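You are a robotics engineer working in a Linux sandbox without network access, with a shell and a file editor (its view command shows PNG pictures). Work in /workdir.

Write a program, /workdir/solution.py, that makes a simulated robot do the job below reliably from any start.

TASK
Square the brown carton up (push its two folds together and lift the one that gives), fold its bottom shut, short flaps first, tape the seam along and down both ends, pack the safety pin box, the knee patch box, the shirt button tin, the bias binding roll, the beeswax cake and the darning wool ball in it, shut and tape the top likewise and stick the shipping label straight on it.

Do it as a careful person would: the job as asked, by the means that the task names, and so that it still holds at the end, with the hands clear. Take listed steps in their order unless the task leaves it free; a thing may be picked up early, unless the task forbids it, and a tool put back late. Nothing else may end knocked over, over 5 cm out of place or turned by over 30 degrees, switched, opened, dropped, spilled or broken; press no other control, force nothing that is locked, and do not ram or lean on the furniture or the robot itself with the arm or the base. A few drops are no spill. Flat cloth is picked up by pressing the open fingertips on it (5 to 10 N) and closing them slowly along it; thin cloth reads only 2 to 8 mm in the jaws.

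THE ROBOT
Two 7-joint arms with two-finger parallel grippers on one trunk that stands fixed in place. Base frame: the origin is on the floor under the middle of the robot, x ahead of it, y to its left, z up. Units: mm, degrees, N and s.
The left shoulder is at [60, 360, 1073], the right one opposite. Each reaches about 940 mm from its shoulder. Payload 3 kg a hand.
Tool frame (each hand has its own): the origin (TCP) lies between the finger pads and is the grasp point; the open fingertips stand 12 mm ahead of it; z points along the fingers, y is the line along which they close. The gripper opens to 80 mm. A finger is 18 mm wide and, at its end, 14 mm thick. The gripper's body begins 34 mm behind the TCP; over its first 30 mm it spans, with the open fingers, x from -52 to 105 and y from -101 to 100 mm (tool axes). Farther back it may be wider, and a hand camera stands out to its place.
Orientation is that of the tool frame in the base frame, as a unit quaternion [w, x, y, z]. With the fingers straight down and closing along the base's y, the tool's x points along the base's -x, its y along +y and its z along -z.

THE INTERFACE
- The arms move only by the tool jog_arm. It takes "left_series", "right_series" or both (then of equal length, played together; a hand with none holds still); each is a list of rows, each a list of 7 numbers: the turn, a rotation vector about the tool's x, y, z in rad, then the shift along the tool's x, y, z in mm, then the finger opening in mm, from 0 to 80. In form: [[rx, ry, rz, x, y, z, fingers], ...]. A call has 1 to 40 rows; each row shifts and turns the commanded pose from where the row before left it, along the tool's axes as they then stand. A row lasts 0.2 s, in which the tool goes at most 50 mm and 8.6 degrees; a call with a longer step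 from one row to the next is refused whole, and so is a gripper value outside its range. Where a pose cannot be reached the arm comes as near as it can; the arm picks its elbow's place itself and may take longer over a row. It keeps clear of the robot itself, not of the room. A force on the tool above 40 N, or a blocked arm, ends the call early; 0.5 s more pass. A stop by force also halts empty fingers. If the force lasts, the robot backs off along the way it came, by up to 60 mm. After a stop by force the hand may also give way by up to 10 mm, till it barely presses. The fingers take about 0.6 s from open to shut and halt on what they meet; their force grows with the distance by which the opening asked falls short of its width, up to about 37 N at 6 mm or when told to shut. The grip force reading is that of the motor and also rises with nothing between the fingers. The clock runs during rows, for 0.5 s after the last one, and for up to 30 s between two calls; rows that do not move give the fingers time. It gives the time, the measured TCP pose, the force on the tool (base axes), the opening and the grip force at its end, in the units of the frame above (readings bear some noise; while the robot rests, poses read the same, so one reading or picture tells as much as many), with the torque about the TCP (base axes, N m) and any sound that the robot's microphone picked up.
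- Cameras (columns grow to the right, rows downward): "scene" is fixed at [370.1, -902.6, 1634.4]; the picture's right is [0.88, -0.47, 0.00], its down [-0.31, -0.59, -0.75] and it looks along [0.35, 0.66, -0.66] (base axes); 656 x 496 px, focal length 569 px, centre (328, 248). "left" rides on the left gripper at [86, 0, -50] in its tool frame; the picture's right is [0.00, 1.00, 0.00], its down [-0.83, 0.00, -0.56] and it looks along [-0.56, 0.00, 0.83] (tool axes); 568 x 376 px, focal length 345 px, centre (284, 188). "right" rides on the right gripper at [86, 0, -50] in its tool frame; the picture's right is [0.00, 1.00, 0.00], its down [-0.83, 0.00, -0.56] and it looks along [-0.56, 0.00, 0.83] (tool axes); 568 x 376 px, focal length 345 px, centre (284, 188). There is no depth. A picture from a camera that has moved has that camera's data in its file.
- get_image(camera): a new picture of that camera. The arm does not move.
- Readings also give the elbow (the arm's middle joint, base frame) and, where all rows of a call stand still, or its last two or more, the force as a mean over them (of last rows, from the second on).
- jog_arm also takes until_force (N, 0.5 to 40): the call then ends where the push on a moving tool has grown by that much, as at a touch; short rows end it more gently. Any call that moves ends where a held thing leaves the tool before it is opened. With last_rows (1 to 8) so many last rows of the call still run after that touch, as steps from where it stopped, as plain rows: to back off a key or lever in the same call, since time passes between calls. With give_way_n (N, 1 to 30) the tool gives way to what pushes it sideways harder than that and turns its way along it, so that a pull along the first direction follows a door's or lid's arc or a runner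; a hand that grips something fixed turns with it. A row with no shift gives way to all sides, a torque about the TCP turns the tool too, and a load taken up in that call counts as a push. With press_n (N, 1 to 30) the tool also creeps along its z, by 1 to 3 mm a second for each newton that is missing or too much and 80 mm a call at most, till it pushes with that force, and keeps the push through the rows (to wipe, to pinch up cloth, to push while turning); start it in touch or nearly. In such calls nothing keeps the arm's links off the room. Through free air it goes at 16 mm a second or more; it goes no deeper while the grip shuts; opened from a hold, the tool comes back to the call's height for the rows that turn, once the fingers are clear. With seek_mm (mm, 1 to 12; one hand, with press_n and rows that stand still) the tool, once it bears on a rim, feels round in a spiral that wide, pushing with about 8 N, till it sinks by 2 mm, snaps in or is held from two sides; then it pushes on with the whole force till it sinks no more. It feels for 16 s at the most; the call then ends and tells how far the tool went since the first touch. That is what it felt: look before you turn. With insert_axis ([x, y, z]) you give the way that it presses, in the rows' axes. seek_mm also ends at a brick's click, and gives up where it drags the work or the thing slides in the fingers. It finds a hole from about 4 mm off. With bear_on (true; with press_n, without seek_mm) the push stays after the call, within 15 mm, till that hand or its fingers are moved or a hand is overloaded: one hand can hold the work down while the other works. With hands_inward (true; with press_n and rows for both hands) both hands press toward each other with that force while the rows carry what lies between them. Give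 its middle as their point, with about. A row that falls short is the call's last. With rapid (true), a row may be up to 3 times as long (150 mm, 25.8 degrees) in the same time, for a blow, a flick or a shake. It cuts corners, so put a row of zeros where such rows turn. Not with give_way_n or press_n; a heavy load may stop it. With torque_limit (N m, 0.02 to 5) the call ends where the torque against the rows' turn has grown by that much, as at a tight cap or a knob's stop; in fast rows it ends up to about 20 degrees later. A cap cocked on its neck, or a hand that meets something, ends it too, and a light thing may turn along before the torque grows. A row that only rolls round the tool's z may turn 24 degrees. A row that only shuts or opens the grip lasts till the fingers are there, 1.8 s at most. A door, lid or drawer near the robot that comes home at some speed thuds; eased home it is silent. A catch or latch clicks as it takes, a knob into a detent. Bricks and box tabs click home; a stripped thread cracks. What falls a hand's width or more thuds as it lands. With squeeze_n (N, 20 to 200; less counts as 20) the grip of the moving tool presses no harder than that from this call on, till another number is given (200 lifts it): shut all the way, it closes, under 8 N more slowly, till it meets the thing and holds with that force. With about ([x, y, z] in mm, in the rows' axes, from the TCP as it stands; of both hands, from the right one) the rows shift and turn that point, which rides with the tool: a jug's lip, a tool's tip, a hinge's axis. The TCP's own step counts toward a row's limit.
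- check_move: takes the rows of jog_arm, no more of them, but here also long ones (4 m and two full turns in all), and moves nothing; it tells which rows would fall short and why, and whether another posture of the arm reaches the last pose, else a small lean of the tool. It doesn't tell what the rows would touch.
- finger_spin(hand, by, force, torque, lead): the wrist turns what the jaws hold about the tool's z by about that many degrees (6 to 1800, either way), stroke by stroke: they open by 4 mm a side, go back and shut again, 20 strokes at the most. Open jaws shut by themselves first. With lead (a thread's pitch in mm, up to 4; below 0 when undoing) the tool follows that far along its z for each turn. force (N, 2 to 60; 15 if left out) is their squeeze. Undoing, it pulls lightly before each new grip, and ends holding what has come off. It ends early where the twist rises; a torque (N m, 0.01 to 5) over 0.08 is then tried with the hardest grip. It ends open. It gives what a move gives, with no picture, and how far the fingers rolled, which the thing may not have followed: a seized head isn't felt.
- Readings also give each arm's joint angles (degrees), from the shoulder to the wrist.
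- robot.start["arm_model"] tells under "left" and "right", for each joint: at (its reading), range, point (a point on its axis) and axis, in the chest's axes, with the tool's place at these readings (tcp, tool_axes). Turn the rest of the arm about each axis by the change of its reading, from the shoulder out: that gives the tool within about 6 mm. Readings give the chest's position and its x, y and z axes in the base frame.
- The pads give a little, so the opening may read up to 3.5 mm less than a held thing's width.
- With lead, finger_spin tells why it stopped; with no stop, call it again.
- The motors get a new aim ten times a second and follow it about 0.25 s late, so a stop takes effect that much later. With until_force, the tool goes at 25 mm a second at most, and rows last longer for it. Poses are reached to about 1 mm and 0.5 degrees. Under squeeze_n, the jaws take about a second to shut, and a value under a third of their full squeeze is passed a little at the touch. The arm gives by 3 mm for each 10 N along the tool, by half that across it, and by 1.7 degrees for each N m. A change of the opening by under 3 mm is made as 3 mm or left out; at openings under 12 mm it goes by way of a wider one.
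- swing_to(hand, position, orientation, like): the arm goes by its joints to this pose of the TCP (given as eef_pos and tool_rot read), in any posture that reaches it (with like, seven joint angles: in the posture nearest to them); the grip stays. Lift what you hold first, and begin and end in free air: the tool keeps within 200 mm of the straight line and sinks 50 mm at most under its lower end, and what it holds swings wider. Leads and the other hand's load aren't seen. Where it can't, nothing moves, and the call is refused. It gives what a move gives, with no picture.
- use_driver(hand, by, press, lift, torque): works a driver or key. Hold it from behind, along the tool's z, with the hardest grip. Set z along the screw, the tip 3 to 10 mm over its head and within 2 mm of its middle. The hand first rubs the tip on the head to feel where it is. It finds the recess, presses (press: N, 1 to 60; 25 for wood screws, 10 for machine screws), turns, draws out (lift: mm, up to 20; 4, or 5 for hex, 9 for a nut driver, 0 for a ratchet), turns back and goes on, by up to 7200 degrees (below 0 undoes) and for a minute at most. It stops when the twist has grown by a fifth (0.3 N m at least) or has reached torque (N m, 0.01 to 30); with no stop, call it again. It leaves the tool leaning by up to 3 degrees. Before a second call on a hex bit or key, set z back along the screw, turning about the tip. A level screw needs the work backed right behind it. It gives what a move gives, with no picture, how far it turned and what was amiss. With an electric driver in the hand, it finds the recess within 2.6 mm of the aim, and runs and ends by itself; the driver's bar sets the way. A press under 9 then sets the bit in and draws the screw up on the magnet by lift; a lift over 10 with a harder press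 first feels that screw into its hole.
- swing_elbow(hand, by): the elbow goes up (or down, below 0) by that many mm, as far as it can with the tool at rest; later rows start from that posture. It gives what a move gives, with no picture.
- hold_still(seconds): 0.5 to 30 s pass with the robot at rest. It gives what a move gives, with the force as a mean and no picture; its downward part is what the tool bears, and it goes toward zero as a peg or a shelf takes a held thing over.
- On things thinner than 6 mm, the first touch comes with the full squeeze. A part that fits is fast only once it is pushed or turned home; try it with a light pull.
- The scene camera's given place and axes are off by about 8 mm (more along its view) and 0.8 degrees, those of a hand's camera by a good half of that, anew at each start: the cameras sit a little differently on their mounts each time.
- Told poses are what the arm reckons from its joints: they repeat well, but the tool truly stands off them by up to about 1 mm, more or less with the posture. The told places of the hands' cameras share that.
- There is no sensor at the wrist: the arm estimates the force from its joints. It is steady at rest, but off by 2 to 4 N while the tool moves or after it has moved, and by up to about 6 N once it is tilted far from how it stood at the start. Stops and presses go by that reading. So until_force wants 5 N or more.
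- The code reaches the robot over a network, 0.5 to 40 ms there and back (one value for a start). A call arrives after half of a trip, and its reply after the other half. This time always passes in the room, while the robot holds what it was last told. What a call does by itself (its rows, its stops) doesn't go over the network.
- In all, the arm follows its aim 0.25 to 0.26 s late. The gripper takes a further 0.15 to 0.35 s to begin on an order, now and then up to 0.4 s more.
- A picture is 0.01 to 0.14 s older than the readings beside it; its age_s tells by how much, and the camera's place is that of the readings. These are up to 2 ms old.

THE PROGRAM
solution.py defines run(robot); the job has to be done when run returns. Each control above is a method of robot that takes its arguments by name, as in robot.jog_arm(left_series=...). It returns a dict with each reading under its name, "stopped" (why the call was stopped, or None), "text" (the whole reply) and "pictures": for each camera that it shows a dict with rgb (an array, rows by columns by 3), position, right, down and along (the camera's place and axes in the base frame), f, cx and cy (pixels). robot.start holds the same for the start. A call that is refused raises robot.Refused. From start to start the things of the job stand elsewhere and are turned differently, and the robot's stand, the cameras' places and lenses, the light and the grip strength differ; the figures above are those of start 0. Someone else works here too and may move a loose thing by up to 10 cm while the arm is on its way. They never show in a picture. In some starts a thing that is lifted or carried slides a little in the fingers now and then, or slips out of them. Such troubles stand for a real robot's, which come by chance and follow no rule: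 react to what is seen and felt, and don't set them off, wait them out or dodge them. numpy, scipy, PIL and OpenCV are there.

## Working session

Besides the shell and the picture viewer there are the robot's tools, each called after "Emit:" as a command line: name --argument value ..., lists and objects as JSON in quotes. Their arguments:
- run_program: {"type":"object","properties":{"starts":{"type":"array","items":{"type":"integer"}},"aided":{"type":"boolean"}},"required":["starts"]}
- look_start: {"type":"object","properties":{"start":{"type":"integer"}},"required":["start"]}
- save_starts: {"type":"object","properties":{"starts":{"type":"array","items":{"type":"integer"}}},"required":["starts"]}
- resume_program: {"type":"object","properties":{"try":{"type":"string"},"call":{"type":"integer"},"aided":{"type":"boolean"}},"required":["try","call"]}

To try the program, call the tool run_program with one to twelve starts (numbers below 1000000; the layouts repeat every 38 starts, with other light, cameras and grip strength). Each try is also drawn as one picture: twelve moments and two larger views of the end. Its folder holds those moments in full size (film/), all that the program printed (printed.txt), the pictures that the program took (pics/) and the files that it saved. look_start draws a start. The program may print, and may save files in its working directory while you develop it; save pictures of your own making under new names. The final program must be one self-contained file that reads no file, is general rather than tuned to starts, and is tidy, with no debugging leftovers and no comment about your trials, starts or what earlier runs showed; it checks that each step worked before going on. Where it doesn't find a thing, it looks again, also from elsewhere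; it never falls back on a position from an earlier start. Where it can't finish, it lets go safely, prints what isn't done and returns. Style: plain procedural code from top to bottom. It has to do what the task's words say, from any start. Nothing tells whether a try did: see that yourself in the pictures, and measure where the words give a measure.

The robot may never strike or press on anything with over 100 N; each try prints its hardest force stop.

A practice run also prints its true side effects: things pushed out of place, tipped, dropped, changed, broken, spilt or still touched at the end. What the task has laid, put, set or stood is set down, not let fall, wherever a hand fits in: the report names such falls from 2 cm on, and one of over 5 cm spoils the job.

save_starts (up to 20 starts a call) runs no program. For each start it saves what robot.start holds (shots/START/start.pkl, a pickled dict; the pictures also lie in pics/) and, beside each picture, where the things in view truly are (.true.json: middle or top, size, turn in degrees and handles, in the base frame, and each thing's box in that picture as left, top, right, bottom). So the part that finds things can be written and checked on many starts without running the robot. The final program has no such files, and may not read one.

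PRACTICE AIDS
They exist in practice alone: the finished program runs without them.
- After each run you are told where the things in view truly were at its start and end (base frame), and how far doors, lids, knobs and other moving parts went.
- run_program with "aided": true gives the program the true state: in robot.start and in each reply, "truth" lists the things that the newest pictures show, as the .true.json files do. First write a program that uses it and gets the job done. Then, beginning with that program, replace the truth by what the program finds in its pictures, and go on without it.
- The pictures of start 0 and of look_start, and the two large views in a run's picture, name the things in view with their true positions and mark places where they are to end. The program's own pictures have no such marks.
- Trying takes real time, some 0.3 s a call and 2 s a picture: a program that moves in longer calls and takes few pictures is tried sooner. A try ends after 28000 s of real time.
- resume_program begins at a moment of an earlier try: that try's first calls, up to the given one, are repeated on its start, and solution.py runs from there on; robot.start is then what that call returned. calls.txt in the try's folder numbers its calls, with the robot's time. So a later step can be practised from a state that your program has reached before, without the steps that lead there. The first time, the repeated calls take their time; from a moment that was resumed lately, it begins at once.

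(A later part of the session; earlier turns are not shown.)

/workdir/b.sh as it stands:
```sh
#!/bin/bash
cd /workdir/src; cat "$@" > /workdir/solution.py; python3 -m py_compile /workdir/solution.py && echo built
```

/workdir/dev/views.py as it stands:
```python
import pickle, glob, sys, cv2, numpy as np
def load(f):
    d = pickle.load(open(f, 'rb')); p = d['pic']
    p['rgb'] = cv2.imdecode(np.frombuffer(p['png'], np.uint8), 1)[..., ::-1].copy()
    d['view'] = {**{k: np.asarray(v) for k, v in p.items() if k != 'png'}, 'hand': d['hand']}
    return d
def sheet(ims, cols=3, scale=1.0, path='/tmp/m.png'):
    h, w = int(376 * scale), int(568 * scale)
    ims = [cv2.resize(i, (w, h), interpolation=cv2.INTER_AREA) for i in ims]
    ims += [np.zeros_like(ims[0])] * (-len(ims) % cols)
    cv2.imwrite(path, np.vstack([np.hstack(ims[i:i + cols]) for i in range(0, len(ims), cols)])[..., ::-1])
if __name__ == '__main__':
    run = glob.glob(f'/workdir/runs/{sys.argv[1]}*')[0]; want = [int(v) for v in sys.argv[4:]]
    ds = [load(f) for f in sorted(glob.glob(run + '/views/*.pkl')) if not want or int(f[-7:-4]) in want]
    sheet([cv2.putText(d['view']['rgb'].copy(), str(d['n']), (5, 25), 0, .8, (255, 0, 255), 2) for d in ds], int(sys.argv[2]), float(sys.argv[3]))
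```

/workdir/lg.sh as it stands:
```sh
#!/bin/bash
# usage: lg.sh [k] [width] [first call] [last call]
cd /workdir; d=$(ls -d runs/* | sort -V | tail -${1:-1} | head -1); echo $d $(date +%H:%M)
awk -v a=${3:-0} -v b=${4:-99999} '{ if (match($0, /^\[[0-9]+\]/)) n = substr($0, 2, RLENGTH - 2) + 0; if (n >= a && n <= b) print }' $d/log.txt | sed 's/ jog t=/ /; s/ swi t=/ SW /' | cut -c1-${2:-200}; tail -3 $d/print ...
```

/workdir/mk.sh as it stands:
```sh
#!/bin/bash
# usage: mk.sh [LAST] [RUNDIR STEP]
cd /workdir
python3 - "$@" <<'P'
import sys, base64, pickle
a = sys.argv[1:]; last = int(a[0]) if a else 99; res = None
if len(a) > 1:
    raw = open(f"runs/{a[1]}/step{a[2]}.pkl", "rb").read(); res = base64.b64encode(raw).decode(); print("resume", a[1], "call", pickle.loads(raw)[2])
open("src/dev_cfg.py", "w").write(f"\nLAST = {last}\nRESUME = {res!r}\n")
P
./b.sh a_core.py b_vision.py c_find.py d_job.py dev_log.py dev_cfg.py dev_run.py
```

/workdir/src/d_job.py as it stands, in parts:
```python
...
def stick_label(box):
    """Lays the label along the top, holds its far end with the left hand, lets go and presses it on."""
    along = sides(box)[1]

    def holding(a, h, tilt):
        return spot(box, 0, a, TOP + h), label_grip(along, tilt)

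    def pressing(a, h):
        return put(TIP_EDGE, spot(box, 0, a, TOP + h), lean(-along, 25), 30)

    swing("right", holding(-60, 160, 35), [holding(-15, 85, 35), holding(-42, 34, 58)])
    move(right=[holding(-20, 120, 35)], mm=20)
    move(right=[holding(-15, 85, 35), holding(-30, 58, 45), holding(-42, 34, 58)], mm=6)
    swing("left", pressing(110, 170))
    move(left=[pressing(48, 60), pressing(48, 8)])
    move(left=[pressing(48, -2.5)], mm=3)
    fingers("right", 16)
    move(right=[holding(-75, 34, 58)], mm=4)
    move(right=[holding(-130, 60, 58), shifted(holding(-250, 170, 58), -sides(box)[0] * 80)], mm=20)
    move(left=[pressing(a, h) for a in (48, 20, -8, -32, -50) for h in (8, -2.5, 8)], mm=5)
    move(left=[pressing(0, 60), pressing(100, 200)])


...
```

```bash
cd /workdir && ./lg.sh 1 190 188 | grep "still " | head -20;  ./lg.sh 1 190 262
```

```text
   still safety pin box [-0.1 -1.   0.2] 0.75
   still knee patch box [0. 0. 0.] 0.0
   still knee patch box [-0.2  0.5  0.4] 0.71
   still shirt button tin [-2.5  0.8 -0.2] 0.5
   still bias binding roll [ 1.9 -0.6  0.2] 0.91
   still beeswax cake [-0.2 -0.6  1.3] 0.98
   still darning wool ball [ 0.5 -1.2 -0.2] 0.79
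runs/078_start8 03:28
[262] take_item:1034 570 |l 887,360,907.9 F=0.6,1.1,-0.8 g=35.8
[263] pack:1055 573 |l 816,385,1106.8 F=0.8,0.8,-1.2 g=34.5 C[646, 52, 927]/-35/90 FTF=-74  <wool [815, 386, 1100]/-35/0>
[264] pack:1056 SW 576 |l 579,50,1119.8 F=0.2,0.2,-1.7 g=34.5 q=32,8,6,102,-25,72,-80 C[646, 52, 927]/-35/90 BTFk=-76 FTF=-74 LTF=-47 RTF=-47 
[265] pack:1057 579 |l 624,18,968.2 F=-0.2,1.3,-1.6 g=34.5 C[646, 52, 927]/-35/90 FTF=-74  <wool [623, 18, 961]/39/0>
[266] pack:1058 580 |l 624,18,952.1 F=-0.7,0.4,1.7 g=34.5 <wool [623, 17, 945]/39/0>
[267] pack:1059 582 |l 624,18,951.3 F=-0.7,-0.2,-1.0 g=62.5
[268] pack:1060 584 |l 579,51,1120.0 F=-0.3,0.7,-1.9 g=62.5 C[646, 52, 927]/-35/90 BTFk=-76 FTF=-74 LTF=-47 RTF=-47 
==== 7 folding the top call 268 cpu 10 [603.6 -10.1  54.5]
[269] look_at_carton:603 SW 586 |l 471,148,1203.3 F=0.7,1.4,-0.9 g=62.5 q=26,-24,-0,126,4,68,-25 C[646, 52, 927]/-35/90 BTFk=-76 FTF=-74 LTF=-47 
[270] look_at_carton:603 SW 588 |r 470,-168,1203.6 F=1.5,-1.1,-1.0 g=40.2 q=23,-25,0,127,5,69,-28 C[646, 52, 927]/-35/90 BTFk=-76 FTF=-74 LTF=-47 RTF=-47 
[271] find_carton:590 photo left
[272] find_carton:590 photo right
   fit open [603.6 -10.1  54.5] -> [603.5 -10.3  54.3] shear 90.1 share 0.96 [-79. -48. -74. -50.]
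[273] raise_long_flaps:871 SW 590 |r 498,-157,1099.7 F=1.9,-1.1,-1.2 g=40.2 q=24,-24,-1,148,37,29,-60 C[646, 52, 927]/-35/90 BTFk=-76 LTF=-47 RTF=-47 
[274] raise_long_flaps:871 SW 594 |l 709,136,1099.7 F=-0.2,2.0,0.7 g=62.5 q=8,36,2,65,30,95,-117 C[646, 52, 927]/-35/90 BTFk=-76 FTF=-74 LTF=-47 RTF=-47 
[275] raise_long_flaps:872 596 |l 709,136,977.7 F=0.2,1.3,-0.1 g=39.5 |r 498,-157,977.4 F=1.3,-0.3,-0.2 g=40.2 C[646, 52, 927]/-35/90 BTFk=-76 FTF=-74 
[276] raise_long_flaps:873 603 |l 676,90,1030.8 F=0.8,1.9,-0.7 g=39.5 |r 532,-111,1031.0 F=1.8,-0.4,-0.2 g=40.2 C[647, 51, 927]/-36/90 BTFk=-10 FTF=-12 LTF=-47 RTF=-47 
[277] raise_long_flaps:874 604 |l 675,90,1129.7 F=-0.2,2.3,-0.8 g=39.5 |r 532,-110,1130.0 F=1.3,-1.3,-2.9 g=40.2
[278] look_at_carton:603 SW 607 |l 471,148,1203.3 F=1.1,1.3,0.2 g=39.5 q=24,-24,2,126,5,69,-26
[279] look_at_carton:603 SW 608 |r 470,-169,1203.7 F=2.0,-0.6,-0.5 g=40.2 q=23,-25,0,128,5,69,-28
[280] find_carton:590 photo left
[281] find_carton:590 photo right
   fit open [603.5 -10.3  54.3] -> [601.8 -10.7  53.9] shear 89.9 share 0.98 [ -9. -46. -13. -48.]
[282] park:277 SW 611 |r 420,-430,1230.0 F=1.9,-1.1,-0.9 g=40.2 q=-10,-34,-0,128,-0,86,-11 C[647, 51, 927]/-36/90 BTFk=-10 FTF=-12 LTF=-47 
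[283] take_near_flap:753 SW 613 |l 544,-64,1135.5 F=0.4,0.7,-1.0 g=39.5 q=40,16,2,88,-0,76,6 C[647, 51, 927]/-36/90 BTFk=-10 FTF=-12 LTF=-47 RTF=-47 
[284] take_near_flap:754 614 |l 544,-64,1075.2 F=0.0,1.0,0.1 g=63.5
[285] take_near_flap:755 616 |l 544,-64,1035.4 F=-0.6,0.1,0.1 g=63.5
[286] pinch:724 617 |l 544,-64,1035.6 F=-0.2,0.4,0.4 g=3.5 C[647, 52, 927]/-36/90 FTF=-12 LTF=-47 RTF=-47  <pin [626, 21, 895]/54/0> <button [626, 21, 918]/46/0> <binding [586, -35, 924]/-15
[287] drag_round:883 621 |l 540,-2,1035.7 F=-1.3,1.4,-0.3 g=3.5 C[695, -3, 927]/-85/90 FTF=-12 LTF=-47 RTF=-47  <pin [659, -7, 895]/5/0> <patch [590, -13, 897]/-175/0> <button [659, -7, 918]
[288] look_at_carton:603 SW 623 |r 485,-168,1203.5 F=1.5,-0.2,-0.9 g=40.2 q=22,-23,1,125,5,69,-29
[289] find_carton:590 photo right
   fit open [618.  -10.    4.8] -> [618.9 -10.2   4.9] shear 90.0 share 0.99 [ -7. -48. -11. -48.]
[290] fold_top:1173 SW 626 |r 636,-209,1130.0 F=3.2,0.9,-1.0 g=40.2 q=8,6,-4,106,38,72,-103
[291] fold_top:1174 627 |r 636,-209,994.1 F=2.8,1.0,-1.3 g=60.2 C[695, -3, 927]/-85/90 LTF=-47 RTF=-47 
[292] fold_shut:828 634 |r 627,-105,993.6 F=2.1,1.3,10.8 g=60.5 C[695, -3, 927]/-85/90 FTF=-12 RTF=68 
[293] fold_shut:830 636 |l 540,-1,1035.7 F=-0.6,0.9,0.1 g=30.5 |r 627,-105,993.2 F=2.6,1.5,10.3 g=60.5 C[695, -3, 927]/-85/90 BTFk=-10 FTF=-12 RTF=69 
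[294] fold_shut:833 640 |l 648,134,1000.8 F=-0.2,0.3,-0.9 g=79.8 |r 627,-105,992.3 F=1.8,2.1,9.3 g=60.2 C[695, -3, 927]/-85/90 BTFk=-10 FTF=-12 LTF=-47 RTF=71 
[295] fold_shut:834 649 |l 661,-1,1006.4 F=-0.6,2.6,2.1 g=80.0 |r 628,-106,991.8 F=2.2,1.0,7.1 g=60.2 C[696, -4, 927]/-85/90 BTFk=-10 FTF=-12 LTF=71 RTF=73 
[296] fold_shut:834 650 |l 662,-5,989.7 F=0.1,3.7,5.0 g=79.8 C[696, -4, 927]/-85/90 BTFk=-10 FTF=-12 LTF=85 RTF=85 
[297] fold_shut:836 652 |l 662,-5,989.3 F=0.2,3.5,4.6 g=79.8 |r 632,-169,1020.5 F=1.9,-0.5,-0.4 g=60.2 C[696, -4, 927]/-85/90 BTFk=-10 FTF=-12 LTF=85 RTF=86 
[298] fold_shut:837 655 |r 543,-114,1030.3 F=3.5,0.1,0.4 g=50.2 C[696, -4, 927]/-85/90 BTFk=-10 FTF=-12 LTF=86 RTF=86 
[299] pinch:724 656 |r 543,-114,1030.6 F=3.6,0.7,0.3 g=3.5 C[696, -5, 927]/-85/90 BTFk=-8 FTF=-12 LTF=86 RTF=86 
[300] fold_shut:839 660 |r 599,-109,1005.7 F=3.8,1.2,0.3 g=3.5 C[694, -5, 927]/-86/89 BTFk=58 FTF=-12  <beeswax [588, -14, 950]/-145/1>
[301] fold_shut:840 662 |l 644,42,1076.8 F=0.7,0.7,-0.5 g=79.8
[302] fold_shut:841 666 |l 683,-6,1043.0 F=0.8,1.1,1.0 g=79.8
[303] fold_shut:842 673 |l 606,64,1023.5 F=3.6,1.3,1.4 g=52.2 C[690, -2, 927]/-84/89 BTFk=59 FTF=57  <pin [653, -6, 895]/6/1> <patch [584, -14, 898]/-174/1> <button [654, -6, 918]/-2/1> <bin
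[304] fold_shut:843 674 |r 599,-110,1005.2 F=3.8,1.6,0.7 g=14.5 C[691, -1, 928]/-83/90 BTFk=56 FTF=55 
[305] fold_shut:844 678 |r 595,-314,1141.1 F=1.5,-0.4,-1.6 g=80.0 C[691, -1, 927]/-83/90 BTFk=55 FTF=55 
[306] fold_shut:845 680 |l 606,62,991.3 F=1.7,1.6,9.9 g=35.5 C[691, -1, 927]/-83/90 
[307] bear_down:804 681 |l 606,62,990.1 F=0.7,2.3,9.6 g=35.5
[308] bear_down:804 682 |l 606,62,989.0 F=0.3,2.8,11.0 g=35.5
[309] bear_down:804 682 |l 606,62,989.0 F=0.1,2.9,12.0 g=35.5
[310] bear_down:804 683 |l 606,62,989.0 F=0.1,2.8,12.2 g=35.5
[311] bear_down:804 684 |l 606,62,988.9 F=-0.4,3.0,14.0 g=35.5
[312] look_at_carton:603 SW 686 |l 606,62,988.6 F=0.0,3.0,13.3 g=35.5 |r 486,-169,1204.2 F=1.2,-0.4,-1.5 g=80.0 q=22,-22,0,125,5,69,-29
[313] find_carton:590 photo right
   fit shut [618.9 -10.2   4.9] -> [614.8 -11.6   6.1] shear 90.7 share 0.96 
==== 8 taping the top call 313 cpu 14 [614.8 -11.6   6.1]
[314] take_gun:936 SW 688 |l 606,62,988.6 F=-0.5,2.8,13.5 g=35.5 |r 686,-360,1113.6 F=1.4,-0.4,-2.2 g=80.0 q=1,12,-1,96,0,72,-6
[315] find_again:517 photo right
   find tape gun [ 730.5 -334.4    5.8] [0.91, 0.58, 0.55] true ([730.0, -336.0, 909.0], 6.0)
[316] take_gun:938 690 |l 606,62,988.6 F=-0.4,2.8,13.7 g=35.5 |r 687,-356,994.0 F=0.4,-1.2,-0.9 g=50.0
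[317] take_gun:939 692 |l 606,62,988.6 F=-0.7,3.0,14.1 g=35.5 |r 687,-357,924.0 F=0.5,-0.7,0.8 g=50.0
[318] take_gun:940 693 |l 606,62,988.6 F=-0.6,3.0,13.7 g=35.5 |r 687,-357,923.7 F=-0.9,-1.0,0.5 g=22.0
[319] take_gun:943 696 |l 606,62,988.6 F=-1.0,3.0,13.9 g=35.5 |r 687,-357,1143.6 F=0.2,0.9,-6.6 g=22.0 <tape [730, -335, 1129]/6/0>
[320] tape_seam:966 703 |l 606,62,988.6 F=-0.9,2.7,14.2 g=35.5 |r 620,-211,1204.0 F=0.9,0.1,-6.6 g=22.0
[321] tape_seam:967 705 |l 606,62,988.6 F=-0.7,2.5,14.1 g=35.5 |r 617,-177,1114.5 F=1.2,0.1,-5.9 g=22.0
[322] tape_seam:968 706 |l 606,62,988.6 F=-0.3,2.9,13.6 g=35.5 |r 615,-154,1115.6 F=2.5,0.8,-5.7 g=22.0
[323] tape_seam:969 707 |l 606,62,988.6 F=-0.4,2.8,13.5 g=35.5 |r 615,-149,1115.0 F=2.0,-3.0,-5.4 g=22.0 <heard: rip>
[324] tape_seam:970 713 |l 606,62,988.6 F=-0.4,3.0,13.6 g=35.5 |r 608,-90,1176.7 F=1.5,0.3,-7.0 g=22.0 <heard: snap, rip, rip>
[325] tape_seam:976 714 |l 605,63,1021.9 F=0.8,1.2,0.0 g=36.0 <heard: rip>
[326] tape_seam:977 718 |l 560,499,1206.0 F=0.6,1.2,-0.2 g=36.0
[327] tape_seam:978 SW 721 |l 560,500,1204.9 F=-0.1,1.1,-0.2 g=36.0 q=34,-30,-44,128,-21,51,-1
[328] tape_seam:979 728 |r 575,220,1117.9 F=1.6,-1.0,-0.3 g=22.0 <heard: rip, rip, rip, rip, rip, rip>
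[329] tape_seam:982 731 |r 569,280,1017.5 F=0.2,0.1,-0.4 g=22.0 <heard: rip>
[330] tape_seam:983 736 |l 604,2,1007.5 F=-0.3,1.9,-0.7 g=20.0
[331] tape_seam:984 737 |l 604,2,988.1 F=0.0,0.0,-0.9 g=20.0
[332] bear_down:804 738 |l 604,2,987.5 F=-1.0,0.8,3.9 g=20.2
[333] bear_down:804 738 |l 604,2,987.4 F=-2.9,2.0,8.9 g=20.2
[334] bear_down:804 739 |l 604,2,987.4 F=-3.6,2.4,10.7 g=20.2
[335] bear_down:804 740 |l 604,2,987.4 F=-4.1,2.7,12.6 g=20.2
[336] tape_seam:986 743 |l 605,1,987.1 F=-1.6,-0.5,12.1 g=20.2 |r 566,293,1009.2 F=1.2,7.8,-5.9 g=22.0 <heard: rip> C[691, -3, 927]/-83/90 
[337] tape_seam:987 745 |l 605,1,987.0 F=-1.4,-1.7,12.2 g=20.2 |r 569,270,1015.3 F=0.4,2.6,-7.5 g=22.0 <heard: rip, snap, rip>
[338] tape_seam:989 746 |l 605,1,987.0 F=-0.7,-2.0,11.4 g=20.2 |r 568,279,1015.6 F=1.5,0.6,-6.1 g=22.0
[339] tape_seam:990 748 |l 604,2,1007.5 F=0.1,0.8,0.5 g=20.0 |r 569,279,1015.7 F=1.7,0.6,-6.2 g=22.0
[340] tape_seam:991 752 |l 560,500,1205.6 F=1.1,0.8,-0.7 g=20.0 |r 569,279,1015.6 F=1.7,0.2,-6.8 g=22.0
[341] tape_seam:992 756 |r 571,255,1201.9 F=2.2,1.1,-7.4 g=22.0 <heard: snap>
[342] tape_seam:994 760 |r 614,-148,1229.6 F=1.5,0.5,-6.4 g=22.0
[343] put_gun_back:947 767 |r 688,-356,1143.9 F=0.7,-0.5,-6.3 g=22.0
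[344] put_gun_back:948 769 |r 688,-356,944.0 F=1.9,-0.2,-4.9 g=22.0 <tape [730, -334, 929]/6/0>
[345] put_gun_back:949 771 |r 688,-356,923.6 F=0.3,-0.3,-2.3 g=22.0 <tape [730, -334, 909]/6/0>
[346] put_gun_back:950 772 |r 688,-356,923.9 F=1.0,-0.5,-0.4 g=50.0
[347] put_gun_back:952 775 |r 687,-356,1174.1 F=1.4,-1.4,-1.7 g=50.0
==== 9 labelling call 347 cpu 15 [614.8 -11.6   6.1]
[348] look_at_carton:603 SW 777 |r 481,-170,1203.7 F=1.0,-0.2,-1.2 g=50.0 q=20,-23,2,126,6,69,-29
[349] look_at_carton:603 SW 779 |l 482,146,1203.4 F=1.2,1.9,-0.5 g=20.0 q=24,-22,1,124,5,68,-26
[350] find_carton:590 photo left
[351] find_carton:590 photo right
   fit shut [614.8 -11.6   6.1] -> [614.4 -11.5   6.4] shear 90.1 share 0.89 
[352] park:277 SW 781 |l 420,430,1230.1 F=-0.3,1.0,0.1 g=20.0 q=-10,-34,-0,128,-0,86,-11
[353] take_label:1074 SW 786 |r 670,-505,1131.1 F=1.1,-1.0,-2.8 g=50.0 q=85,-16,-94,113,-16,47,-184
[354] find_again:517 photo right
   find label [ 6.701e+02 -5.049e+02  5.000e-01] [0.96, 0.96, 0.36] true ([669.0, -505.0, 955.0], -89.0)
[355] take_label:1080 SW 792 |r 584,-506,1085.5 F=0.6,-0.4,-2.1 g=50.0 q=-24,-5,-4,130,61,59,12
[356] take_label:1081 794 |r 588,-506,969.4 F=1.2,1.5,-3.3 g=36.0
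[357] take_label:1082 795 |r 619,-505,962.0 F=2.4,1.7,-1.4 g=36.0
[358] take_label:1083 796 |r 620,-505,973.5 F=-0.9,2.9,21.2 g=2.0 <shipping [671, -505, 965]/-89/0>
[359] take_label:1085 798 |r 622,-505,976.8 F=7.3,0.1,1.6 g=0.5
[360] take_label:1086 800 |r 604,-506,1005.8 F=1.5,1.7,-3.4 g=0.5
[361] take_label:1087 802 |r 613,-505,1155.4 F=1.0,2.1,-1.9 g=0.5
[362] stick_label:1100 SW 804 |r 621,-71,1135.4 F=2.9,0.4,0.0 g=0.5 q=11,35,0,69,51,113,-9
[363] stick_label:1101 806 |r 617,-31,1094.8 F=2.1,1.2,-0.8 g=0.5
[364] stick_label:1102 810 |r 620,-53,1009.1 F=1.4,1.8,0.2 g=0.5 C[692, -7, 927]/-83/90  <pin [655, -12, 894]/7/0> <patch [586, -20, 897]/-174/0> <button [655, -12, 917]/-2/0> <binding [587,
[365] stick_label:1103 SW 812 |l 601,110,1152.0 F=1.0,1.8,0.4 g=20.0 q=10,-0,9,111,26,61,-76 C[692, -8, 927]/-83/90 
[366] stick_label:1104 814 |l 608,50,989.8 F=-0.9,2.8,4.1 g=30.0
[367] stick_label:1105 815 |l 608,50,989.5 F=-4.1,2.8,19.6 g=30.0
[368] stick_label:1106 816 |l 608,50,989.4 F=-3.8,2.7,19.7 g=30.0 |r 619,-54,1009.4 F=0.8,1.0,0.0 g=16.5
[369] stick_label:1107 819 |l 608,50,989.4 F=-3.9,3.0,19.7 g=30.0 |r 622,-86,1009.4 F=1.8,0.1,-0.7 g=16.5
[370] stick_label:1108 823 |l 608,50,989.4 F=-4.0,2.7,19.9 g=30.0 |r 563,-268,1145.5 F=2.5,-0.5,-0.4 g=16.5
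[371] stick_label:1109 831 |l 617,-29,990.6 F=-2.5,6.1,15.5 g=30.0 C[696, -31, 927]/-84/90  <pin [660, -36, 894]/6/0> <patch [590, -43, 896]/-174/0> <button [659, -35, 917]/-2/0> <binding [5
[372] stick_label:1109 835 |l 618,-48,990.5 F=0.3,4.8,3.7 g=30.2 C[697, -35, 927]/-84/90  <pin [661, -40, 894]/6/0> <patch [591, -47, 896]/-174/0> <button [660, -39, 917]/-2/0> <binding [592
[373] stick_label:1110 837 |l 602,102,1182.1 F=1.4,1.9,0.4 g=30.0
[374] look_at_carton:603 SW 839 |l 482,147,1203.6 F=-0.8,1.8,-0.3 g=30.0 q=24,-22,1,124,5,68,-26
[375] look_at_carton:603 SW 842 |r 482,-170,1203.5 F=1.3,0.2,-1.9 g=16.5 q=22,-23,0,126,5,69,-29
[376] find_carton:590 photo left
[377] find_carton:590 photo right
   fit shut [614.4 -11.5   6.4] -> [620.2 -43.7   5.9] shear 90.4 share 0.90 
[378] park:277 SW 844 |l 420,430,1230.0 F=0.2,1.7,0.2 g=30.0 q=-10,-34,-0,128,-0,86,-11
[379] park:277 SW 846 |r 420,-430,1230.2 F=0.9,-0.7,-2.1 g=16.5 q=-11,-34,-0,128,-0,86,-11
ALL DONE
```

```bash
cd /workdir && python3 dev/views.py 078 2 1.1 350 351 376 377
```

```text
(no output)
```

View /tmp/m.png

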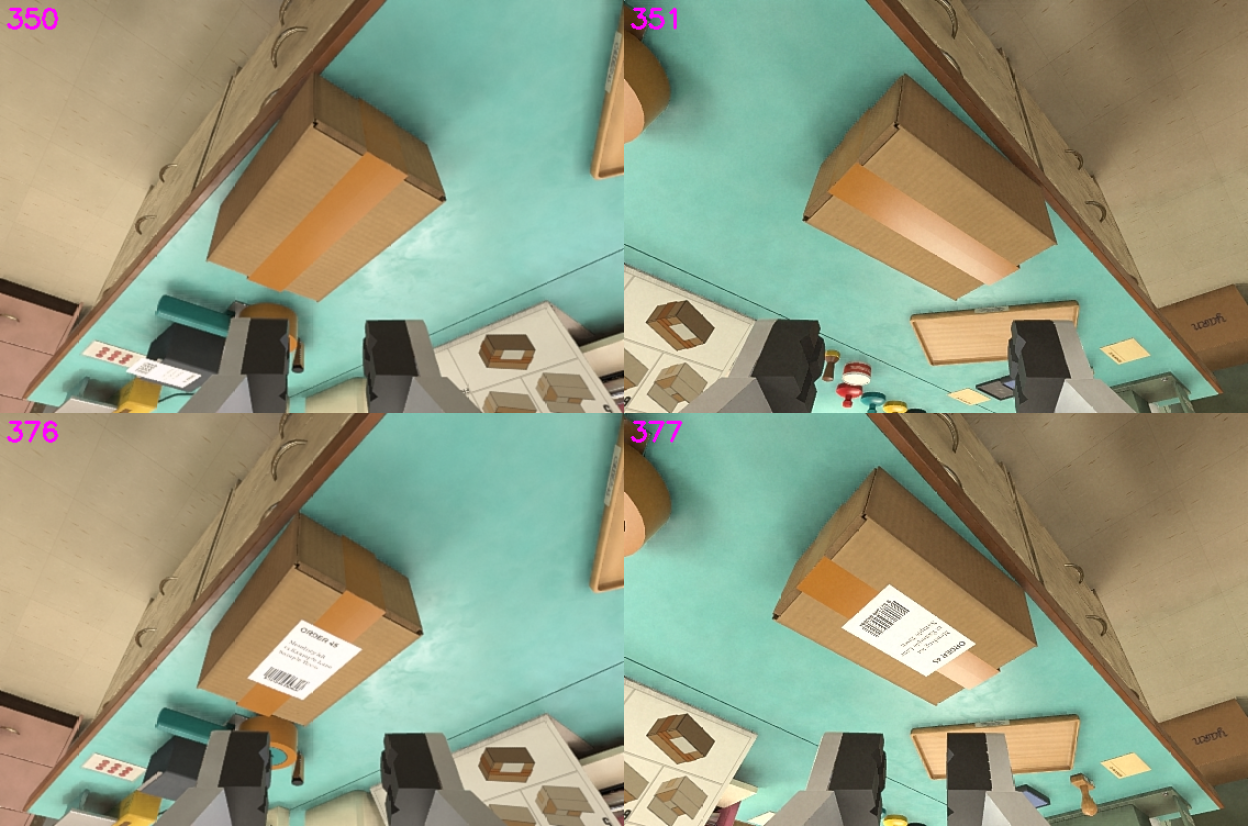

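```bash
cd /workdir && sed -i 's/for h in (8, -2.5, 8)\], mm=5)/for h in (16, -1.5, 16)], mm=5)/; s/move(left=\[pressing(48, 60), pressing(48, 8)\])/move(left=[pressing(48, 60), pressing(48, 14)])/; s/move(left=\[pressing(48, -2.5)\], mm=3)/move(left=[pressing(48, -1.5)], mm=3)/' src/d_job.py && time OMP_NUM_THREADS=1 python3 dev/dry.py "list(range(38))" -3 2>&1 | cut -c1-1800; python3 -c "
import pickle; print(pickle.load(open('dev/edges.pkl','rb')))"; cat dev/layouts.py | head -30
```

```text
Still running in the background as job /tmp/bash_jobs.1000/8c128e0edca6 (pid 12240).
```

```bash
cd /workdir; top -bn1 | head -12; cat /tmp/bash_jobs.1000/8c128e0edca6/stdout
```

```text
top - 03:48:41 up 13:15,  0 users,  load average: 2.15, 2.01, 1.51
Tasks: 86 total, 3 running, 83 sleep, 0 d-sleep, 0 stopped, 0 zombie
%Cpu(s):100.0 us,  0.0 sy,  0.0 ni,  0.0 id,  0.0 wa,  0.0 hi,  0.0 si,  0.0 st 
MiB Mem :   3984.7 total,   3680.1 free,    363.0 used,    131.3 buff/cache     
MiB Swap:      0.0 total,      0.0 free,      0.0 used.   3621.7 avail Mem 

  PID USER      PR  NI    VIRT    RES    SHR S  %CPU  %MEM     TIME+ COMMAND
12245 agent     20   0  392192  73392  16964 R 100.0   1.8  19:44.32 python3.13
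12246 agent     20   0  391552  72404  16920 R 100.0   1.8  19:45.28 python3.13
    1 root      10 -10   66496  14580  10124 S   0.0   0.4   1:39.35 process_a+
    2 root      20   0       0      0      0 S   0.0   0.0   0:00.01 kthreadd
    3 root      20   0       0      0      0 S   0.0   0.0   0:00.00 pool_work+
```

```bash
cd /workdir; ./mk.sh
```

```text
built
```

Emit:
run_program --starts '[1,2,5,9]' --aided true

```text
start 1: the program ran to its end; ended at 425 s after 183 calls; force stops 0; side effects: none; picture: runs/079_start1/film.png
truly, at the start (base frame, mm): brown carton middle [646.0, -92.0, 882.0], turned -75.0 degrees; safety pin box middle [740.0, 130.0, 896.0], turned 24.0 degrees; brown carton inside top [608.0, -102.0, 958.0], turned -75.0 degrees; knee patch box middle [826.0, 161.0, 898.0], turned 16.0 degrees; shirt button tin middle [913.0, 192.0, 897.0], turned 24.0 degrees; bias binding roll middle [709.0, 217.0, 899.0], turned 16.0 degrees; beeswax cake middle [796.0, 248.0, 896.0], turned 24.0 degrees; darning wool ball middle [882.0, 278.0, 901.0], turned 16.0 degrees; shipping label middle [610.0, -585.0, 955.0], turned -111.0 degrees; brown carton back bottom flap middle [604.0, -259.0, 891.0], turned to 0.0 degrees (shut 90.0, open 0.0); brown carton right bottom flap middle [617.0, -291.0, 884.0], turned to -0.0 degrees (shut 90.0, open 0.0); brown carton front bottom flap middle [565.0, -114.0, 882.0], turned to 0.0 degrees (shut 90.0, open 0.0); brown carton left bottom flap middle [559.0, -79.0, 888.0], turned to 0.0 degrees (shut 90.0, open 0.0); brown carton back wall middle [685.0, -237.0, 891.0], turned to 178.0 degrees (shut 90.0, open 0.0); brown carton left wall middle [637.0, -58.0, 888.0], turned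 to 2.0 degrees (shut 90.0, open 0.0); teal tape gun middle [651.0, -435.0, 909.0], turned 2.0 degrees
truly, at the end (base frame, mm): brown carton middle [643.0, 26.0, 927.0], turned -35.0 degrees; safety pin box middle [735.0, 138.0, 896.0], turned 22.0 degrees; brown carton inside top [599.0, -37.0, 888.0], turned -35.0 degrees; knee patch box middle [823.0, 166.0, 898.0], turned 14.0 degrees; shirt button tin middle [911.0, 194.0, 897.0], turned 22.0 degrees; bias binding roll middle [707.0, 225.0, 899.0], turned 14.0 degrees; beeswax cake middle [795.0, 254.0, 896.0], turned 22.0 degrees; darning wool ball middle [883.0, 282.0, 901.0], turned 14.0 degrees; shipping label middle [610.0, -585.0, 955.0], turned -111.0 degrees; brown carton left top flap middle [484.0, 43.0, 995.0], turned to -46.7 degrees (shut 90.0, open 0.0); brown carton left wall middle [507.0, 27.0, 927.0], turned to 90.3 degrees (shut 90.0, open 0.0); brown carton front top flap middle [664.0, 56.0, 984.0], turned to -73.5 degrees (shut 90.0, open 0.0); brown carton back top flap middle [533.0, -130.0, 982.0], turned to -76.4 degrees (shut 90.0, open 0.0); brown carton left bottom flap middle [538.0, 5.0, 886.0], turned to 89.8 degrees (shut 90.0, open 0.0); brown carton back wall middle [554.0, -99.0, 927.0], turned to 89.7 degrees (shut 90.0, open 0.0); brown carton front bottom flap middle [621.0, -5.0, 882.0], turned to 90.1 degrees (shut 90.0, open 0.0)
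truly, parts that move: brown carton back bottom flap turns from 90 (shut) to 0 (open) degrees: 0 at the start, -10.7 to 90.2 on the way, 90.1 at the end; brown carton right bottom flap turns from 90 (shut) to 0 (open) degrees: -0 at the start, -0 to 90 on the way, 89.8 at the end; brown carton front bottom flap turns from 90 (shut) to 0 (open) degrees: 0 at the start, -6.9 to 90.3 on the way, 90.1 at the end; brown carton left bottom flap turns from 90 (shut) to 0 (open) degrees: 0 at the start, 0 to 90 on the way, 89.8 at the end; brown carton back wall turns from 90 (shut) to 0 (open) degrees: 178 at the start, 89.5 to 178 on the way, 89.7 at the end; brown carton left wall turns from 90 (shut) to 0 (open) degrees: 2 at the start, 2 to 90.5 on the way, 90.3 at the end; brown carton right wall turns from 90 (shut) to 0 (open) degrees: 2 at the start, 2 to 90.5 on the way, 90.3 at the end; brown carton right top flap turns from 90 (shut) to 0 (open) degrees: -0 at the start, -47 to 1.2 on the way, -46.8 at the end
TROUBLE in packing no posture reaches a pose

start 2: the program ran to its end; ended at 59 s after 29 calls; force stops 1, the hardest at 46 N; side effects: kit patches is still touched; picture: runs/079_start2/film.png
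truly, at the start (base frame, mm): brown carton middle [535.0, -10.0, 882.0], turned -90.0 degrees; safety pin box middle [464.0, 275.0, 896.0], turned -13.0 degrees; brown carton inside top [495.0, -10.0, 958.0], turned -90.0 degrees; knee patch box middle [552.0, 248.0, 898.0], turned -21.0 degrees; shirt button tin middle [640.0, 221.0, 897.0], turned -13.0 degrees; bias binding roll middle [490.0, 363.0, 899.0], turned -21.0 degrees; beeswax cake middle [578.0, 336.0, 896.0], turned -13.0 degrees; darning wool ball middle [666.0, 309.0, 901.0], turned -21.0 degrees; shipping label middle [484.0, -510.0, 955.0], turned -90.0 degrees; order tray middle [565.0, 292.0, 887.0], turned -17.0 degrees; rubber stamp middle [570.0, 560.0, 919.0], turned -90.0 degrees; repair ticket middle [470.0, 560.0, 881.0], turned -90.0 degrees; brown carton back wall middle [535.0, -160.0, 891.0], turned to 178.0 degrees (shut 90.0, open 0.0); brown carton back bottom flap middle [451.0, -160.0, 891.0], turned to 0.0 degrees (shut 90.0, open 0.0); brown carton left wall middle [535.0, 25.0, 888.0], turned to 2.0 degrees (shut 90.0, open 0.0); brown carton front bottom flap middle [451.0, -10.0, 882.0], turned to 0.0 degrees (shut 90.0, open 0.0)
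truly, at the end (base frame, mm): brown carton middle [535.0, -10.0, 882.0], turned -90.0 degrees; safety pin box middle [464.0, 275.0, 896.0], turned -13.0 degrees; brown carton inside top [495.0, -10.0, 958.0], turned -90.0 degrees; knee patch box middle [551.0, 250.0, 898.0], turned -21.0 degrees; shirt button tin middle [640.0, 221.0, 897.0], turned -13.0 degrees; bias binding roll middle [490.0, 363.0, 899.0], turned -21.0 degrees; beeswax cake middle [578.0, 336.0, 896.0], turned -13.0 degrees; darning wool ball middle [666.0, 309.0, 901.0], turned -21.0 degrees; shipping label middle [484.0, -510.0, 955.0], turned -90.0 degrees; order tray middle [565.0, 292.0, 887.0], turned -17.0 degrees; brown carton left top flap middle [615.0, 25.0, 888.0], turned to 0.0 degrees (shut 90.0, open 0.0); brown carton left wall middle [535.0, 25.0, 888.0], turned to 2.0 degrees (shut 90.0, open 0.0); brown carton left bottom flap middle [455.0, 25.0, 888.0], turned to 0.0 degrees (shut 90.0, open 0.0); brown carton front top flap middle [619.0, -10.0, 882.0], turned to 0.0 degrees (shut 90.0, open 0.0); brown carton front bottom flap middle [451.0, -10.0, 882.0], turned to 0.0 degrees (shut 90.0, open 0.0); rubber stamp middle [570.0, 560.0, 919.0], turned -90.0 degrees
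truly, parts that move: brown carton back wall turns from 90 (shut) to 0 (open) degrees: 178 at the start, 178 to 178 on the way, 178 at the end; brown carton back bottom flap turns from 90 (shut) to 0 (open) degrees: 0 at the start, 0 to 0 on the way, 0 at the end; brown carton left wall turns from 90 (shut) to 0 (open) degrees: 2 at the start, 2 to 2 on the way, 2 at the end; brown carton front bottom flap turns from 90 (shut) to 0 (open) degrees: 0 at the start, 0 to 0 on the way, 0 at the end; brown carton left bottom flap turns from 90 (shut) to 0 (open) degrees: 0 at the start, 0 to 0 on the way, 0 at the end; brown carton right bottom flap turns from 90 (shut) to 0 (open) degrees: -0 at the start, -0 to -0 on the way, -0 at the end; brown carton right wall turns from 90 (shut) to 0 (open) degrees: 2 at the start, 2 to 2 on the way, 2 at the end; brown carton left top flap turns from 90 (shut) to 0 (open) degrees: 0 at the start, 0 to 0 on the way, 0 at the end
TROUBLE in squaring the carton up a move was stopped: stopped in row 5 (right hand): the force on the tool passed its limit at 46 N (the readings are from after the stop); the commanded pose is now the measured one

start 5: the program ran to its end; ended at 709 s after 311 calls; force stops 0; side effects: kit gun is still touched; picture: runs/079_start5/film.png
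truly, at the start (base frame, mm): brown carton middle [625.0, -128.0, 882.0], turned -106.0 degrees; safety pin box middle [805.0, 156.0, 896.0], turned 136.0 degrees; brown carton inside top [587.0, -117.0, 958.0], turned -106.0 degrees; knee patch box middle [744.0, 225.0, 898.0], turned 128.0 degrees; shirt button tin middle [683.0, 294.0, 897.0], turned 136.0 degrees; bias binding roll middle [736.0, 95.0, 899.0], turned 128.0 degrees; beeswax cake middle [675.0, 164.0, 896.0], turned 136.0 degrees; darning wool ball middle [614.0, 233.0, 901.0], turned 128.0 degrees; shipping label middle [574.0, -632.0, 955.0], turned -103.0 degrees; brown carton back bottom flap middle [503.0, -248.0, 891.0], turned to 0.0 degrees (shut 90.0, open 0.0); brown carton back wall middle [583.0, -272.0, 891.0], turned to 178.0 degrees (shut 90.0, open 0.0); brown carton right bottom flap middle [496.0, -283.0, 884.0], turned to -0.0 degrees (shut 90.0, open 0.0); brown carton front bottom flap middle [545.0, -104.0, 882.0], turned to 0.0 degrees (shut 90.0, open 0.0); brown carton right wall middle [573.0, -306.0, 884.0], turned to 2.0 degrees (shut 90.0, open 0.0); brown carton left bottom flap middle [559.0, -72.0, 888.0], turned to 0.0 degrees (shut 90.0, open 0.0); brown carton left wall middle [635.0, -94.0, 888.0], turned to 2.0 degrees (shut 90.0, open 0.0)
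truly, at the end (base frame, mm): brown carton middle [671.0, -70.0, 927.0], turned -89.0 degrees; shipping label middle [574.0, -632.0, 955.0], turned -103.0 degrees; teal tape gun middle [589.0, 176.0, 1036.0], turned -88.0 degrees; brown carton back top flap middle [556.0, -72.0, 973.0], turned to 89.6 degrees (shut 90.0, open 0.0); brown carton front top flap middle [633.0, -71.0, 973.0], turned to 89.6 degrees (shut 90.0, open 0.0); brown carton left top flap middle [593.0, 2.0, 969.0], turned to 89.7 degrees (shut 90.0, open 0.0); brown carton right top flap middle [596.0, -145.0, 969.0], turned to 89.7 degrees (shut 90.0, open 0.0); brown carton back wall middle [518.0, -73.0, 927.0], turned to 90.0 degrees (shut 90.0, open 0.0); brown carton left wall middle [592.0, 40.0, 927.0], turned to 90.0 degrees (shut 90.0, open 0.0); brown carton right wall middle [597.0, -183.0, 927.0], turned to 90.0 degrees (shut 90.0, open 0.0); order tray middle [709.0, 195.0, 887.0], turned 132.0 degrees; ink pad middle [850.0, 460.0, 888.0], turned -90.0 degrees; gummed tape dispenser lever middle [705.0, 622.0, 1066.0], turned to -0.0 degrees (shut 0.0, open 65.0)
truly, parts that move: brown carton back bottom flap turns from 90 (shut) to 0 (open) degrees: 0 at the start, -12.1 to 90.3 on the way, 90 at the end; brown carton back wall turns from 90 (shut) to 0 (open) degrees: 178 at the start, 89.6 to 178 on the way, 90 at the end; brown carton right bottom flap turns from 90 (shut) to 0 (open) degrees: -0 at the start, -0 to 90 on the way, 89.7 at the end; brown carton front bottom flap turns from 90 (shut) to 0 (open) degrees: 0 at the start, -7 to 90.3 on the way, 90 at the end; brown carton right wall turns from 90 (shut) to 0 (open) degrees: 2 at the start, 2 to 90.4 on the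 way, 90 at the end; brown carton left bottom flap turns from 90 (shut) to 0 (open) degrees: 0 at the start, 0 to 90 on the way, 89.7 at the end; brown carton left wall turns from 90 (shut) to 0 (open) degrees: 2 at the start, 2 to 90.4 on the way, 90 at the end; brown carton right top flap turns from 90 (shut) to 0 (open) degrees: -0 at the start, -46.7 to 89.7 on the way, 89.7 at the end
TROUBLE in taping the top a pose was out of reach

start 9: the program ran to its end; ended at 192 s after 73 calls; force stops 0; side effects: none; picture: runs/079_start9/film.png
truly, at the start (base frame, mm): brown carton middle [550.0, -35.0, 882.0], turned 30.0 degrees; safety pin box middle [528.0, 239.0, 896.0], turned 10.0 degrees; brown carton inside top [569.0, -69.0, 958.0], turned 30.0 degrees; knee patch box middle [620.0, 249.0, 898.0], turned 2.0 degrees; shirt button tin middle [711.0, 258.0, 897.0], turned 10.0 degrees; bias binding roll middle [518.0, 330.0, 899.0], turned 2.0 degrees; beeswax cake middle [610.0, 340.0, 896.0], turned 10.0 degrees; darning wool ball middle [701.0, 350.0, 901.0], turned 2.0 degrees; shipping label middle [506.0, -598.0, 955.0], turned -120.0 degrees; brown carton left bottom flap middle [559.0, -122.0, 888.0], turned to 0.0 degrees (shut 90.0, open 0.0); brown carton front bottom flap middle [591.0, -108.0, 882.0], turned to 0.0 degrees (shut 90.0, open 0.0); brown carton left wall middle [519.0, -52.0, 888.0], turned to 2.0 degrees (shut 90.0, open 0.0); order tray middle [615.0, 294.0, 887.0], turned 6.0 degrees; teal tape gun middle [546.0, -435.0, 909.0], turned -3.0 degrees; brown carton back bottom flap middle [721.0, -33.0, 891.0], turned to 0.0 degrees (shut 90.0, open 0.0); rubber stamp middle [570.0, 510.0, 919.0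], turned -90.0 degrees
truly, at the end (base frame, mm): brown carton middle [668.0, -195.0, 882.0], turned 5.0 degrees; safety pin box middle [528.0, 239.0, 896.0], turned 10.0 degrees; brown carton inside top [671.0, -234.0, 958.0], turned 5.0 degrees; knee patch box middle [620.0, 249.0, 898.0], turned 2.0 degrees; shipping label middle [506.0, -598.0, 955.0], turned -120.0 degrees; teal tape gun middle [546.0, -435.0, 909.0], turned -3.0 degrees; brown carton left bottom flap middle [639.0, -277.0, 888.0], turned to 0.4 degrees (shut 90.0, open 0.0); brown carton front bottom flap middle [675.0, -278.0, 882.0], turned to 0.0 degrees (shut 90.0, open 0.0); brown carton left wall middle [633.0, -198.0, 888.0], turned to 2.0 degrees (shut 90.0, open 0.0); brown carton front top flap middle [661.0, -111.0, 882.0], turned to 0.0 degrees (shut 90.0, open 0.0); brown carton left top flap middle [627.0, -118.0, 888.0], turned to 0.0 degrees (shut 90.0, open 0.0); brown carton back bottom flap middle [824.0, -266.0, 891.0], turned to 0.4 degrees (shut 90.0, open 0.0); brown carton back top flap middle [811.0, -99.0, 891.0], turned to 0.5 degrees (shut 90.0, open 0.0); order tray middle [615.0, 294.0, 887.0], turned 6.0 degrees; brown carton back wall middle [817.0, -183.0, 891.0], turned to 178.0 degrees (shut 90.0, open 0.0); brown carton right top flap middle [846.0, -100.0, 884.0], turned to -0.1 degrees (shut 90.0, open 0.0)
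truly, parts that move: brown carton left bottom flap turns from 90 (shut) to 0 (open) degrees: 0 at the start, 0 to 0.4 on the way, 0.4 at the end; brown carton front bottom flap turns from 90 (shut) to 0 (open) degrees: 0 at the start, 0 to 0.1 on the way, 0 at the end; brown carton left wall turns from 90 (shut) to 0 (open) degrees: 2 at the start, 2 to 2 on the way, 2 at the end; brown carton back bottom flap turns from 90 (shut) to 0 (open) degrees: 0 at the start, 0 to 0.5 on the way, 0.4 at the end; brown carton back top flap turns from 90 (shut) to 0 (open) degrees: 0 at the start, 0 to 0.5 on the way, 0.5 at the end; brown carton front top flap turns from 90 (shut) to 0 (open) degrees: 0 at the start, 0 to 0 on the way, 0 at the end; brown carton left top flap turns from 90 (shut) to 0 (open) degrees: 0 at the start, 0 to 0 on the way, 0 at the end; brown carton right top flap turns from 90 (shut) to 0 (open) degrees: -0 at the start, -0.1 to -0 on the way, -0.1 at the end
TROUBLE in squaring the carton up the carton was not found lying
```

```bash
cd /workdir; cat /tmp/bash_jobs.1000/8c128e0edca6/stdout; for k in 4 3 2 1; do ./lg.sh $k 190 | (head -1; tail -12); done
```

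```text
runs/079_start1 04:07
[176] look_at_carton:603 SW 419 |l 466,123,1203.3 F=1.3,-0.1,-0.2 g=40.3 q=28,-22,1,125,4,68,-22 C[643, 26, 927]/-35/90 BTFk=-76 LTF=-47 RTF=-47 
[177] look_at_carton:603 SW 422 |r 466,-194,1203.4 F=-0.7,-0.8,0.3 g=40.3 q=20,-27,0,129,6,70,-32 C[643, 26, 927]/-35/90 BTFk=-76 FTF=-74 LTF=-47 RTF=-47 
[178] find_carton:590 photo left
[179] find_carton:590 photo right
   fit open [599.5 -35.9  55.3] -> [599.5 -35.9  55.8] shear 89.7 share 0.90 [-80. -48. -74. -52.]
==== 6 packing call 179 cpu 27 [599.5 -35.9  55.8]
[180] park:277 SW 424 |r 420,-430,1229.9 F=-0.5,0.1,-0.9 g=40.3 q=-10,-34,-0,128,-0,86,-11 C[643, 26, 927]/-35/90 BTFk=-76 FTF=-74 LTF=-47 
TROUBLE no posture reaches a pose ['pack_items:1162', 'pack:1046', 'take_item:1028']
[181] run:1266 photo scene
[182] run:1266 photo left
[183] run:1266 photo right
TROUBLE in packing no posture reaches a pose
runs/079_start2 04:07
   find shirt button tin [641.9 220.    0. ] [1.0, 1.0, 0.0] true ([640.0, 221.0, 897.0], -13.0)
   find bias binding roll [492.1 362.5  -0. ] [1.0, 0.19, 0.15] true ([490.0, 363.0, 899.0], -21.0)
   find beeswax cake [580.8 335.3  -8.1] [1.0, 0.0, 0.0] true ([578.0, 336.0, 896.0], -13.0)
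   find darning wool ball [669.  308.3   0. ] [1.0, 0.27, 0.14] true ([666.0, 309.0, 901.0], -21.0)
==== 1 squaring the carton up call 24 cpu 7 [575.4 206.1 -17.2]
[25] make_room:666 SW 58 |r 576,206,1069.0 F=0.6,0.1,-0.6 g=79.9 q=47,47,2,48,-2,85,47
[26] make_room:667 59 |r 575,206,923.3 F=-1.0,0.1,1.1 g=79.9 <stopped in row 5 (right hand): the force on the tool passed its limit at 46 N (the readings are from after the stop)>
TROUBLE a move was stopped: stopped in row 5 (right hand): the force on the tool passed its limit at 46 N (the readings are from after the stop); the commanded pose is now the measured one [
[27] run:1266 photo scene
[28] run:1266 photo left
[29] run:1266 photo right
TROUBLE in squaring the carton up a move was stopped: stopped in row 5 (right hand): the force on the tool passed its limit at 46 N (the readings are from after the stop); the commanded pose is now the measured one
runs/079_start5 04:07
[302] tape_seam:970 684 |l 593,1,989.1 F=0.0,-1.1,12.3 g=35.7 |r 580,-154,1175.8 F=-4.0,1.2,-2.7 g=21.9 <heard: rip>
[303] tape_seam:976 685 |l 593,2,1022.1 F=1.1,-1.1,-1.5 g=36.3 |r 580,-153,1177.7 F=-3.9,1.7,4.0 g=21.9 <heard: rip>
[304] tape_seam:977 689 |l 560,498,1205.1 F=0.2,-1.4,-0.3 g=36.3 |r 580,-154,1177.6 F=-4.2,1.6,5.1 g=21.9
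[305] tape_seam:978 SW 693 |l 560,500,1204.6 F=0.6,-2.2,-0.7 g=36.3 |r 581,-153,1177.3 F=-2.8,2.2,4.9 g=21.9 q=34,-30,-44,128,-21,50,-1
[306] tape_seam:979 700 |r 574,159,1118.5 F=-4.0,1.5,1.8 g=21.9 <heard: rip, rip, rip, rip, rip>
[307] tape_seam:982 702 |r 573,219,1017.4 F=-4.8,1.4,1.0 g=21.9
[308] tape_seam:983 709 |l 583,-59,1060.7 F=-1.1,-2.1,-0.7 g=20.1 <left hand out of reach, approached as far as the arm can: row 21 (row 21: joint 1 at its end (1 is at the shoulder); short 
TROUBLE a pose was out of reach ['tape_top:1180', 'tape_seam:983']
[309] run:1266 photo scene
[310] run:1266 photo left
[311] run:1266 photo right
TROUBLE in taping the top a pose was out of reach
runs/079_start9 04:07
[66] push_folds:694 182 |l 673,34,898.4 F=0.5,-0.1,-0.5 g=40.1 |r 666,-320,982.9 F=0.3,-0.1,-1.2 g=40.1
[67] push_folds:695 184 |l 673,34,898.1 F=0.6,-0.1,-0.5 g=40.1 |r 666,-345,982.6 F=2.0,-1.0,-2.1 g=40.1
[68] push_folds:696 186 |l 674,76,1090.6 F=-0.4,0.9,-1.4 g=40.1 |r 666,-357,1113.2 F=0.4,1.3,-1.6 g=40.1
[69] find_carton:590 photo left
[70] find_carton:590 photo right
   fit lying [ 669.6 -134.5   -1.1] -> [ 669.6 -134.5   -1.1] shear 32.0 share 0.00 
   fit lying [ 673.  -133.1    5.1] -> [ 687.9 -136.5    3.1] shear 15.7 share 0.09 
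TROUBLE the carton was not found lying ['open_sleeve:1121', 'square_up:710', 'find_carton:595']
[71] run:1266 photo scene C[668, -195, 882]/5/0 BWk=178 
[72] run:1266 photo left
[73] run:1266 photo right
TROUBLE in squaring the carton up the carton was not found lying
```

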